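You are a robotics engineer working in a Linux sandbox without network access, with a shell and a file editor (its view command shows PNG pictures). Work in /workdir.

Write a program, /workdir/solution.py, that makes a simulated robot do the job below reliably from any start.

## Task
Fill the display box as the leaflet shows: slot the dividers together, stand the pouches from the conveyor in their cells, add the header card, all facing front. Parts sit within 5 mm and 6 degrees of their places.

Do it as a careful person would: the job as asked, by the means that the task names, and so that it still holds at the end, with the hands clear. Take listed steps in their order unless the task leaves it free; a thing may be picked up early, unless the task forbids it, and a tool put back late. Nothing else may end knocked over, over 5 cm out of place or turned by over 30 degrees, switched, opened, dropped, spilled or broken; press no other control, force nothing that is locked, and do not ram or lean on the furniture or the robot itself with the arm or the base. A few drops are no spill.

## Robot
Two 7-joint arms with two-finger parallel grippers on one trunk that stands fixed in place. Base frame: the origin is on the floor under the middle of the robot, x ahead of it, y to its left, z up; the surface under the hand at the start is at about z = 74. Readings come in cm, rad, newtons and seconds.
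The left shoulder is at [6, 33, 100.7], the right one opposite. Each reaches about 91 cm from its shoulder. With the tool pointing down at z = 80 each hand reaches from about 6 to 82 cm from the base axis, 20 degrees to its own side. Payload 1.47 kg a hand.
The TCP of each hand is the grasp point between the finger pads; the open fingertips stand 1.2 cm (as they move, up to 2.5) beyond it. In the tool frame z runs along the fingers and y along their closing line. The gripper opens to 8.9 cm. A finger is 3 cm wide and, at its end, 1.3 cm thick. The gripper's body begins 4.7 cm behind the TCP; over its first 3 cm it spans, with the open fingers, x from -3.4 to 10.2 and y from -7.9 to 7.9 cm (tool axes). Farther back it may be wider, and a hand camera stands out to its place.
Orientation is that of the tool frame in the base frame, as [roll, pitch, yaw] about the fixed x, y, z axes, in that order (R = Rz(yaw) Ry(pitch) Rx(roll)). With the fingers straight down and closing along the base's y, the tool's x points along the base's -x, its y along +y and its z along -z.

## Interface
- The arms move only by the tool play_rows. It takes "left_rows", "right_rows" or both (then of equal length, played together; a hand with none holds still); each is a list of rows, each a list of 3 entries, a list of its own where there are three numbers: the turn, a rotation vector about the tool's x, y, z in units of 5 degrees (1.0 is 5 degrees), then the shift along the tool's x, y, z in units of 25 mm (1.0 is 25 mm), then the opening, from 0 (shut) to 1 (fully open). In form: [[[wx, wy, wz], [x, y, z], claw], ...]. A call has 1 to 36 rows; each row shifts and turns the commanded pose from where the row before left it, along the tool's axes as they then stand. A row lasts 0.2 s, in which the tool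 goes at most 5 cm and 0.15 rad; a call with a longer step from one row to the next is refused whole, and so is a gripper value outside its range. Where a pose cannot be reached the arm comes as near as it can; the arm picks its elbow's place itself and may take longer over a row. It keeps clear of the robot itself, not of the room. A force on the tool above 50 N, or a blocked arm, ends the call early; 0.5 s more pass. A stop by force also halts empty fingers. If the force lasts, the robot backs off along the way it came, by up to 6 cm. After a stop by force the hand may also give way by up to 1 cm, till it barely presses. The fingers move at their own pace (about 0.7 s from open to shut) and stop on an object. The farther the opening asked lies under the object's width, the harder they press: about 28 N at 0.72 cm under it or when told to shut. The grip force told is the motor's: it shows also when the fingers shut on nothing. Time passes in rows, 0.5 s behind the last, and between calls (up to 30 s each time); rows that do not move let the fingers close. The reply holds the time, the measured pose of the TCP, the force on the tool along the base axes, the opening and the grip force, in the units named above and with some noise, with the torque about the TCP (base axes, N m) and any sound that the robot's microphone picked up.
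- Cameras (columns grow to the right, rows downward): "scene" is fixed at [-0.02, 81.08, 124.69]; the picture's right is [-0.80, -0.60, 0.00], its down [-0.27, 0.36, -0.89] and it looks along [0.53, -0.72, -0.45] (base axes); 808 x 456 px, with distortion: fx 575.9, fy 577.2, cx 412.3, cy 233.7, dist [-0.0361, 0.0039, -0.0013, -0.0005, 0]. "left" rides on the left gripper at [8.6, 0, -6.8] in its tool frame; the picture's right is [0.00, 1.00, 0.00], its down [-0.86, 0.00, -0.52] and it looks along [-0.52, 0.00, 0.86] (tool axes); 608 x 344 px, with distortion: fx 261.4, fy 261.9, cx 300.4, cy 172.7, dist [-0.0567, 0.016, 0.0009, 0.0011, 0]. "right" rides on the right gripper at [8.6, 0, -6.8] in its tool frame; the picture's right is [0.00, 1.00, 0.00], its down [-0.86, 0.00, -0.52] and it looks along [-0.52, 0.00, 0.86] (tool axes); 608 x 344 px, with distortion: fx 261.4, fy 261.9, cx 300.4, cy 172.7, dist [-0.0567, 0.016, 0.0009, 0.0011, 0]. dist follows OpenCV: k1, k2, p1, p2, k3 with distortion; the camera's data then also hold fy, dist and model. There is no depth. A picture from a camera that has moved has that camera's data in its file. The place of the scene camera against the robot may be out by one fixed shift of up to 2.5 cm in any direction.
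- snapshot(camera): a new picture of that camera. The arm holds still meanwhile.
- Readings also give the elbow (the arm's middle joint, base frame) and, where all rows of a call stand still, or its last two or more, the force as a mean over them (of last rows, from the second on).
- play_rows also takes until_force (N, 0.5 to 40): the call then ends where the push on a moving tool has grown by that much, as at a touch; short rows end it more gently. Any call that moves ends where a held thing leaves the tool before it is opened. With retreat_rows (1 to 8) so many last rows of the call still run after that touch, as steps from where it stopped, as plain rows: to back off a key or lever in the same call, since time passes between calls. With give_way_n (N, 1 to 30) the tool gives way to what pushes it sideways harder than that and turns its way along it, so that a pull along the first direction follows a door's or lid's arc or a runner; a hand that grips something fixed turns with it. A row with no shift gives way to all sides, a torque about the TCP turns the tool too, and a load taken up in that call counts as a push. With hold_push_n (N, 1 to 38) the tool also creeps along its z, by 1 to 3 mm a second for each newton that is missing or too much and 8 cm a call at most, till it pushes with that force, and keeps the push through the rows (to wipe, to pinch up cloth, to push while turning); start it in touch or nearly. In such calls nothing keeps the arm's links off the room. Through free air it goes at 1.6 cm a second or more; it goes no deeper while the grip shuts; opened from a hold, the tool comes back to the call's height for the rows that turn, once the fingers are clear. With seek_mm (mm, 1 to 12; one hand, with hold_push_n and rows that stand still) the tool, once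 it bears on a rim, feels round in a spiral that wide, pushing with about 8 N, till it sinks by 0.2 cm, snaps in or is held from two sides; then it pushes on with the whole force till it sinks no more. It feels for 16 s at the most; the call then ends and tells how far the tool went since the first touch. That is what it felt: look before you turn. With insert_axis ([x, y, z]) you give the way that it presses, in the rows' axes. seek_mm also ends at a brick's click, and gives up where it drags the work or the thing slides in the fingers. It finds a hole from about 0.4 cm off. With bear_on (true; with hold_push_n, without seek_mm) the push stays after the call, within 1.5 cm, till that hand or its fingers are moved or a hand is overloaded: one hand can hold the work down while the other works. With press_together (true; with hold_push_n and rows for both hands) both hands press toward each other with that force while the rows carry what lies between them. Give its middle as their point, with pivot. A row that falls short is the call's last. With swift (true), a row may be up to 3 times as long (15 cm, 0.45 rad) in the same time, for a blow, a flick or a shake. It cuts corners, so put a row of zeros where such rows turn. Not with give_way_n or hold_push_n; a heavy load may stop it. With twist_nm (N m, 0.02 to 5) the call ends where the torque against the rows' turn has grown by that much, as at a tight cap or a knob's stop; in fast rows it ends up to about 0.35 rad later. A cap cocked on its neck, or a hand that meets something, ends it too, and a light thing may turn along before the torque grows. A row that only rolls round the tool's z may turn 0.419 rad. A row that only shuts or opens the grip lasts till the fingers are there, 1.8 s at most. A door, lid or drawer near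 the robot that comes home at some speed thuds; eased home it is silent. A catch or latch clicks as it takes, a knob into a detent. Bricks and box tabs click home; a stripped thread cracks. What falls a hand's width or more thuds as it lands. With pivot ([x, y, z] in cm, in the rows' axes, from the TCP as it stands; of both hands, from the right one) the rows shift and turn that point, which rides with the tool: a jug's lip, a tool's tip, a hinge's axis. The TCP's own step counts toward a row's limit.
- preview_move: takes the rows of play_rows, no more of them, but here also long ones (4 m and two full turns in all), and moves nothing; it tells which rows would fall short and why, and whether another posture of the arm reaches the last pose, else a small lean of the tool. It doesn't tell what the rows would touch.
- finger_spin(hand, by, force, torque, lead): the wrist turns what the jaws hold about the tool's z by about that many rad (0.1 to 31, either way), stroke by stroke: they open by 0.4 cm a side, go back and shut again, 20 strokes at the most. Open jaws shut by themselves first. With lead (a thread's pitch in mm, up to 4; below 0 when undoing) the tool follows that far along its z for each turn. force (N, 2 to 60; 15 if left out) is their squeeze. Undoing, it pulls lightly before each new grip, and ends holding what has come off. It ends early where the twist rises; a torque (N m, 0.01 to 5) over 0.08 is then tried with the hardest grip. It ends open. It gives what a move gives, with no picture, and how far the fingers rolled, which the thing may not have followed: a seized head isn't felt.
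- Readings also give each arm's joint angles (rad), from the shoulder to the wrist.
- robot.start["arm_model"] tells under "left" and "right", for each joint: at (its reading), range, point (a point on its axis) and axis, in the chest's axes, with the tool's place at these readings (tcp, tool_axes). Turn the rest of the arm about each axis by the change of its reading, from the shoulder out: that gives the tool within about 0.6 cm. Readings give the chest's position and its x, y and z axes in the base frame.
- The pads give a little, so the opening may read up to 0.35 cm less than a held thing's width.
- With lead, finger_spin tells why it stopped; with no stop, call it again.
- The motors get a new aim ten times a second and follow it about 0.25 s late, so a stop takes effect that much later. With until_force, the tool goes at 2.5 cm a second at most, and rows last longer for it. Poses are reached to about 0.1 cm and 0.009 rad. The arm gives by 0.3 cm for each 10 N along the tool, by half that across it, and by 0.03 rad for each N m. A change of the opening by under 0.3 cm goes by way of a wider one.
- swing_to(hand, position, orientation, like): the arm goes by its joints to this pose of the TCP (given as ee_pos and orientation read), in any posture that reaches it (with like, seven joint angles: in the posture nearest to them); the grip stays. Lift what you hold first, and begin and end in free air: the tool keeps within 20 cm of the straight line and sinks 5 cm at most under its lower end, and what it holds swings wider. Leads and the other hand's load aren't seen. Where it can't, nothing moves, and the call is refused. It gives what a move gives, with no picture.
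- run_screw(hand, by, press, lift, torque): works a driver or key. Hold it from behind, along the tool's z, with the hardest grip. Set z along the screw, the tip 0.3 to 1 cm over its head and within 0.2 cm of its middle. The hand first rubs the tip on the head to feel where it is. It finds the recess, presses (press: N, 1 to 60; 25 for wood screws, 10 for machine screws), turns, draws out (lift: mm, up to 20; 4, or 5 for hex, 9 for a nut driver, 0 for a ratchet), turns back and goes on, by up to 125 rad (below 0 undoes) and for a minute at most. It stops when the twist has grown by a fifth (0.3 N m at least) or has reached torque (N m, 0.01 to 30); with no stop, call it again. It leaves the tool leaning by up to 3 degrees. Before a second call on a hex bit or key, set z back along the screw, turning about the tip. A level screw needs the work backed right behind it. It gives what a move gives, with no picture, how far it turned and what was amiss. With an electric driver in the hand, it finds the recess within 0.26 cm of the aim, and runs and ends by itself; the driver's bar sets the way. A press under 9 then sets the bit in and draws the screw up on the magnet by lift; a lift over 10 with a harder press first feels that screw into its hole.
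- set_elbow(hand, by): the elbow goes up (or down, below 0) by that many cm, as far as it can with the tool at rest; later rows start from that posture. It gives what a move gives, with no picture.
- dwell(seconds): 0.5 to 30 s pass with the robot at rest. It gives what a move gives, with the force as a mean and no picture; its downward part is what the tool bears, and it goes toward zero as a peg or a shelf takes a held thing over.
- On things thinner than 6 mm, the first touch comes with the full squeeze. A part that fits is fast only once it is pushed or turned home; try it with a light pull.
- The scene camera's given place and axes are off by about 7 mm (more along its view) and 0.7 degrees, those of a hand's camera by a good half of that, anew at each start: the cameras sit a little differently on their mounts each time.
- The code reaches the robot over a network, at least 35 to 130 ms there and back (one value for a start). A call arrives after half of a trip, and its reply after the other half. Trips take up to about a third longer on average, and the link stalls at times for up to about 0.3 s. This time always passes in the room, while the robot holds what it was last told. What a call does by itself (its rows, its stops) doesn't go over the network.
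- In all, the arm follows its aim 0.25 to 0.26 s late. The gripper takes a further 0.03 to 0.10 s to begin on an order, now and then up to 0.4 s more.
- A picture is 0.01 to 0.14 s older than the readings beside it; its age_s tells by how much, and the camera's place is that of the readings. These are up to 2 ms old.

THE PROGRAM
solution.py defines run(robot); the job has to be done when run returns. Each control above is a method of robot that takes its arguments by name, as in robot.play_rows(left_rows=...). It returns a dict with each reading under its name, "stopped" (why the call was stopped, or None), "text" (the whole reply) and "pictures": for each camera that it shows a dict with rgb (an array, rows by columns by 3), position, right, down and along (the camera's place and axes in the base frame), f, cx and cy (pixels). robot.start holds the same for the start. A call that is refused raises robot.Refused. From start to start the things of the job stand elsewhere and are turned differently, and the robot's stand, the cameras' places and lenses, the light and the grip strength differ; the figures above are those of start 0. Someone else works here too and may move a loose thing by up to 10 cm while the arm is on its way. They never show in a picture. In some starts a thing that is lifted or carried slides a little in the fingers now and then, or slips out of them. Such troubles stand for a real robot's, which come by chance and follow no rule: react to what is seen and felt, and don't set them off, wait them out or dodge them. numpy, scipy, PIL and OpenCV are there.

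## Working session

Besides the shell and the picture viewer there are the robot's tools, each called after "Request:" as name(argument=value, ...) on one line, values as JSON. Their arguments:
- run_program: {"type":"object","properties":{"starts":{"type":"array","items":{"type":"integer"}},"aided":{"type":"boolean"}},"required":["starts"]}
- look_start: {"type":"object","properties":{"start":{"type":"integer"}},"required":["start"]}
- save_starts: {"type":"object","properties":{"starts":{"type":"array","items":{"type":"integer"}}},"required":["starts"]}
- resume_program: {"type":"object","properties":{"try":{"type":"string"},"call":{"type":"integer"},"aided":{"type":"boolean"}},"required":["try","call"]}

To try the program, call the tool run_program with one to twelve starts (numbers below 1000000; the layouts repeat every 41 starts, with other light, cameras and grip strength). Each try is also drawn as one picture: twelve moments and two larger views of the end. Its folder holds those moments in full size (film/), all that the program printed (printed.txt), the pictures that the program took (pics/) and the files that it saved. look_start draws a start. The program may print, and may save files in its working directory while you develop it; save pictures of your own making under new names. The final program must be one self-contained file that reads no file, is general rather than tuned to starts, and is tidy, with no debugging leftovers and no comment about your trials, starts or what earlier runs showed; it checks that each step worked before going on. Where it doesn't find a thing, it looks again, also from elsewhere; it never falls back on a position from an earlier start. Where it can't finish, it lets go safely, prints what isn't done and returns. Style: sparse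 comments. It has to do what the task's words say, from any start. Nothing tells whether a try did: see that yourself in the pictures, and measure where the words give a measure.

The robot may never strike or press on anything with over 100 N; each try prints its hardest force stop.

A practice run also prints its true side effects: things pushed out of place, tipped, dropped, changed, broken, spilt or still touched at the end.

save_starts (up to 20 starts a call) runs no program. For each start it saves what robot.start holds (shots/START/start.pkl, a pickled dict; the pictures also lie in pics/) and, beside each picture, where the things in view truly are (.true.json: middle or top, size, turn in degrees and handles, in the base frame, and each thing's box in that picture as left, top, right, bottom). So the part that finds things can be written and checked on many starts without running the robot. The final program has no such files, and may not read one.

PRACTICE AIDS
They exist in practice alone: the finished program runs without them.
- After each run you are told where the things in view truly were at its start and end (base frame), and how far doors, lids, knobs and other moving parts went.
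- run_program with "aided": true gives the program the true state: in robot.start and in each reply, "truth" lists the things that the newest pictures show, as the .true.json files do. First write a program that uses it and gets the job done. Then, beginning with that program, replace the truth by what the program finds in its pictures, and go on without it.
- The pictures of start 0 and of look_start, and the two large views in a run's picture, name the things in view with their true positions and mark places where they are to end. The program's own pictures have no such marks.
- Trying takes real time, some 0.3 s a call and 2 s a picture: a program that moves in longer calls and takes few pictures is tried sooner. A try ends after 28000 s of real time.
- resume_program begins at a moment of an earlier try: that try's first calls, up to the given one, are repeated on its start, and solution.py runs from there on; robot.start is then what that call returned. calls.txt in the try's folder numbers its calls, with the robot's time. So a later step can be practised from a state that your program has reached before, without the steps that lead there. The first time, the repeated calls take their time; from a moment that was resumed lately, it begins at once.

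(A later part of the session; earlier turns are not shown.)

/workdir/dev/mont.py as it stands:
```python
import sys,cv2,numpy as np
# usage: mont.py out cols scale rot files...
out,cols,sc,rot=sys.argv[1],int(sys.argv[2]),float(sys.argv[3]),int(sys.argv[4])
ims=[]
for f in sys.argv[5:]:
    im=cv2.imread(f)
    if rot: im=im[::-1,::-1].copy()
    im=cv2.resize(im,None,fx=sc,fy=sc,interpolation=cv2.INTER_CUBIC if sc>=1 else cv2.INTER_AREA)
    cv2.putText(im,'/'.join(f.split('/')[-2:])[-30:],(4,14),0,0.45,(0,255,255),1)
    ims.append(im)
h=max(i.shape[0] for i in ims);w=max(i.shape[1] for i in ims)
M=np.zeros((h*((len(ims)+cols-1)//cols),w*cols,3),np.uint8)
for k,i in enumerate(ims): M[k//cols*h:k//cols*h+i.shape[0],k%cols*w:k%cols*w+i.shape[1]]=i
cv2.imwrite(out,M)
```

View /tmp/m.png

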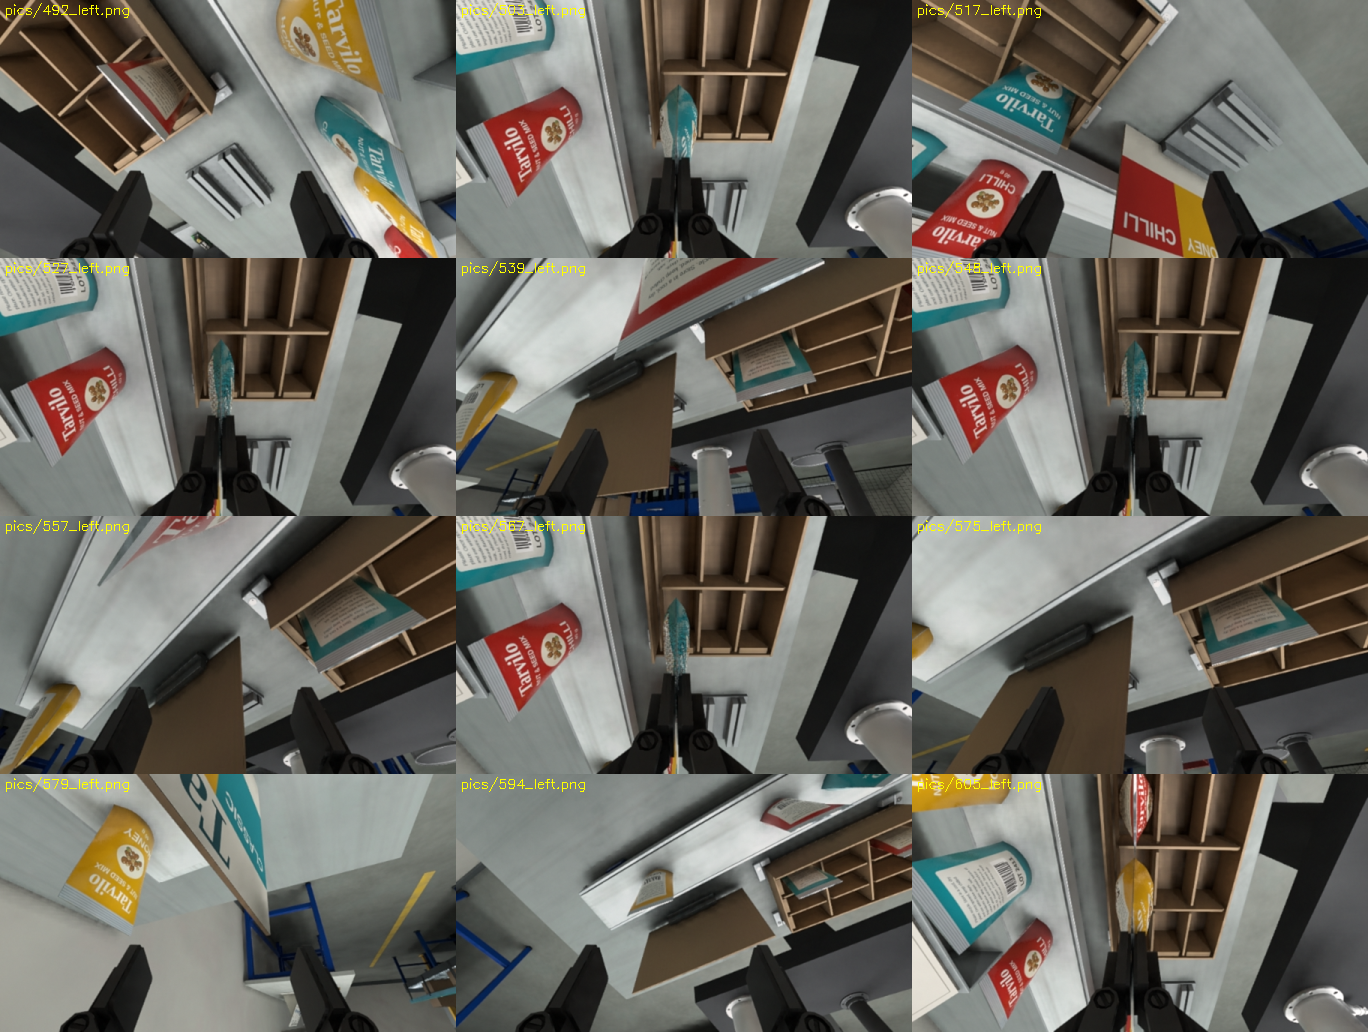

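View /tmp/m2.png

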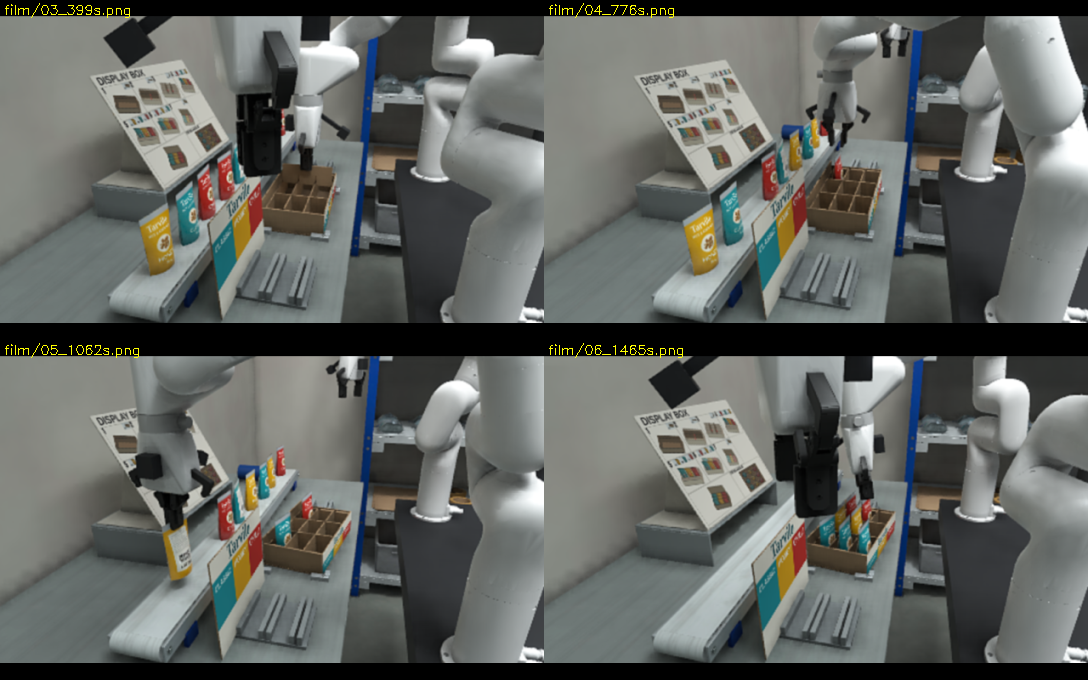

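```bash
cd /workdir && P=runs/057_start4015/pics; timeout 60 python dev/mont.py /tmp/m.png 3 0.75 0 $P/605_left.png $P/617_left.png $P/619_left.png $P/621_left.png $P/628_left.png $P/634_left.png $P/652_left.png $P/654_left.png $P/660_left.png; cmp solution.py old/solution_056.py && echo "final = tested build"
```

```text
final = tested build
```

View /tmp/m.png

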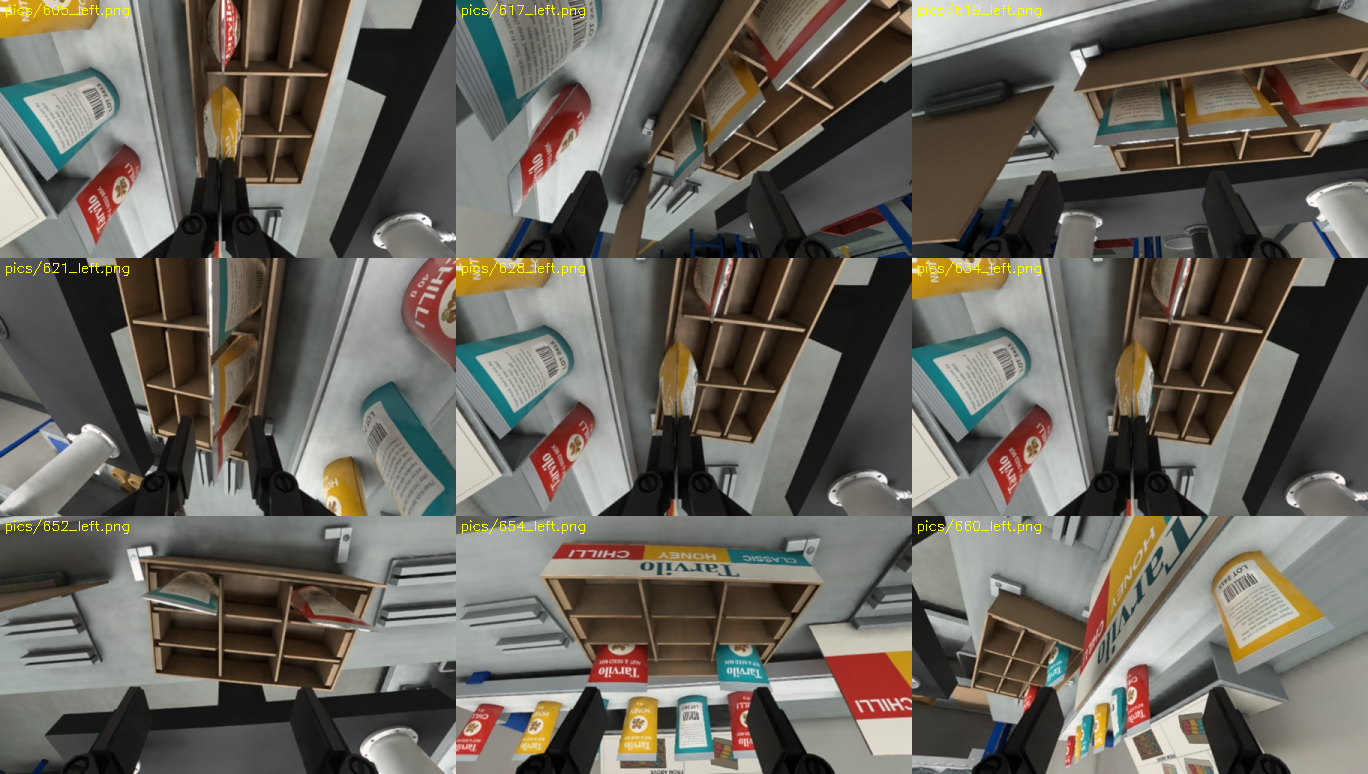

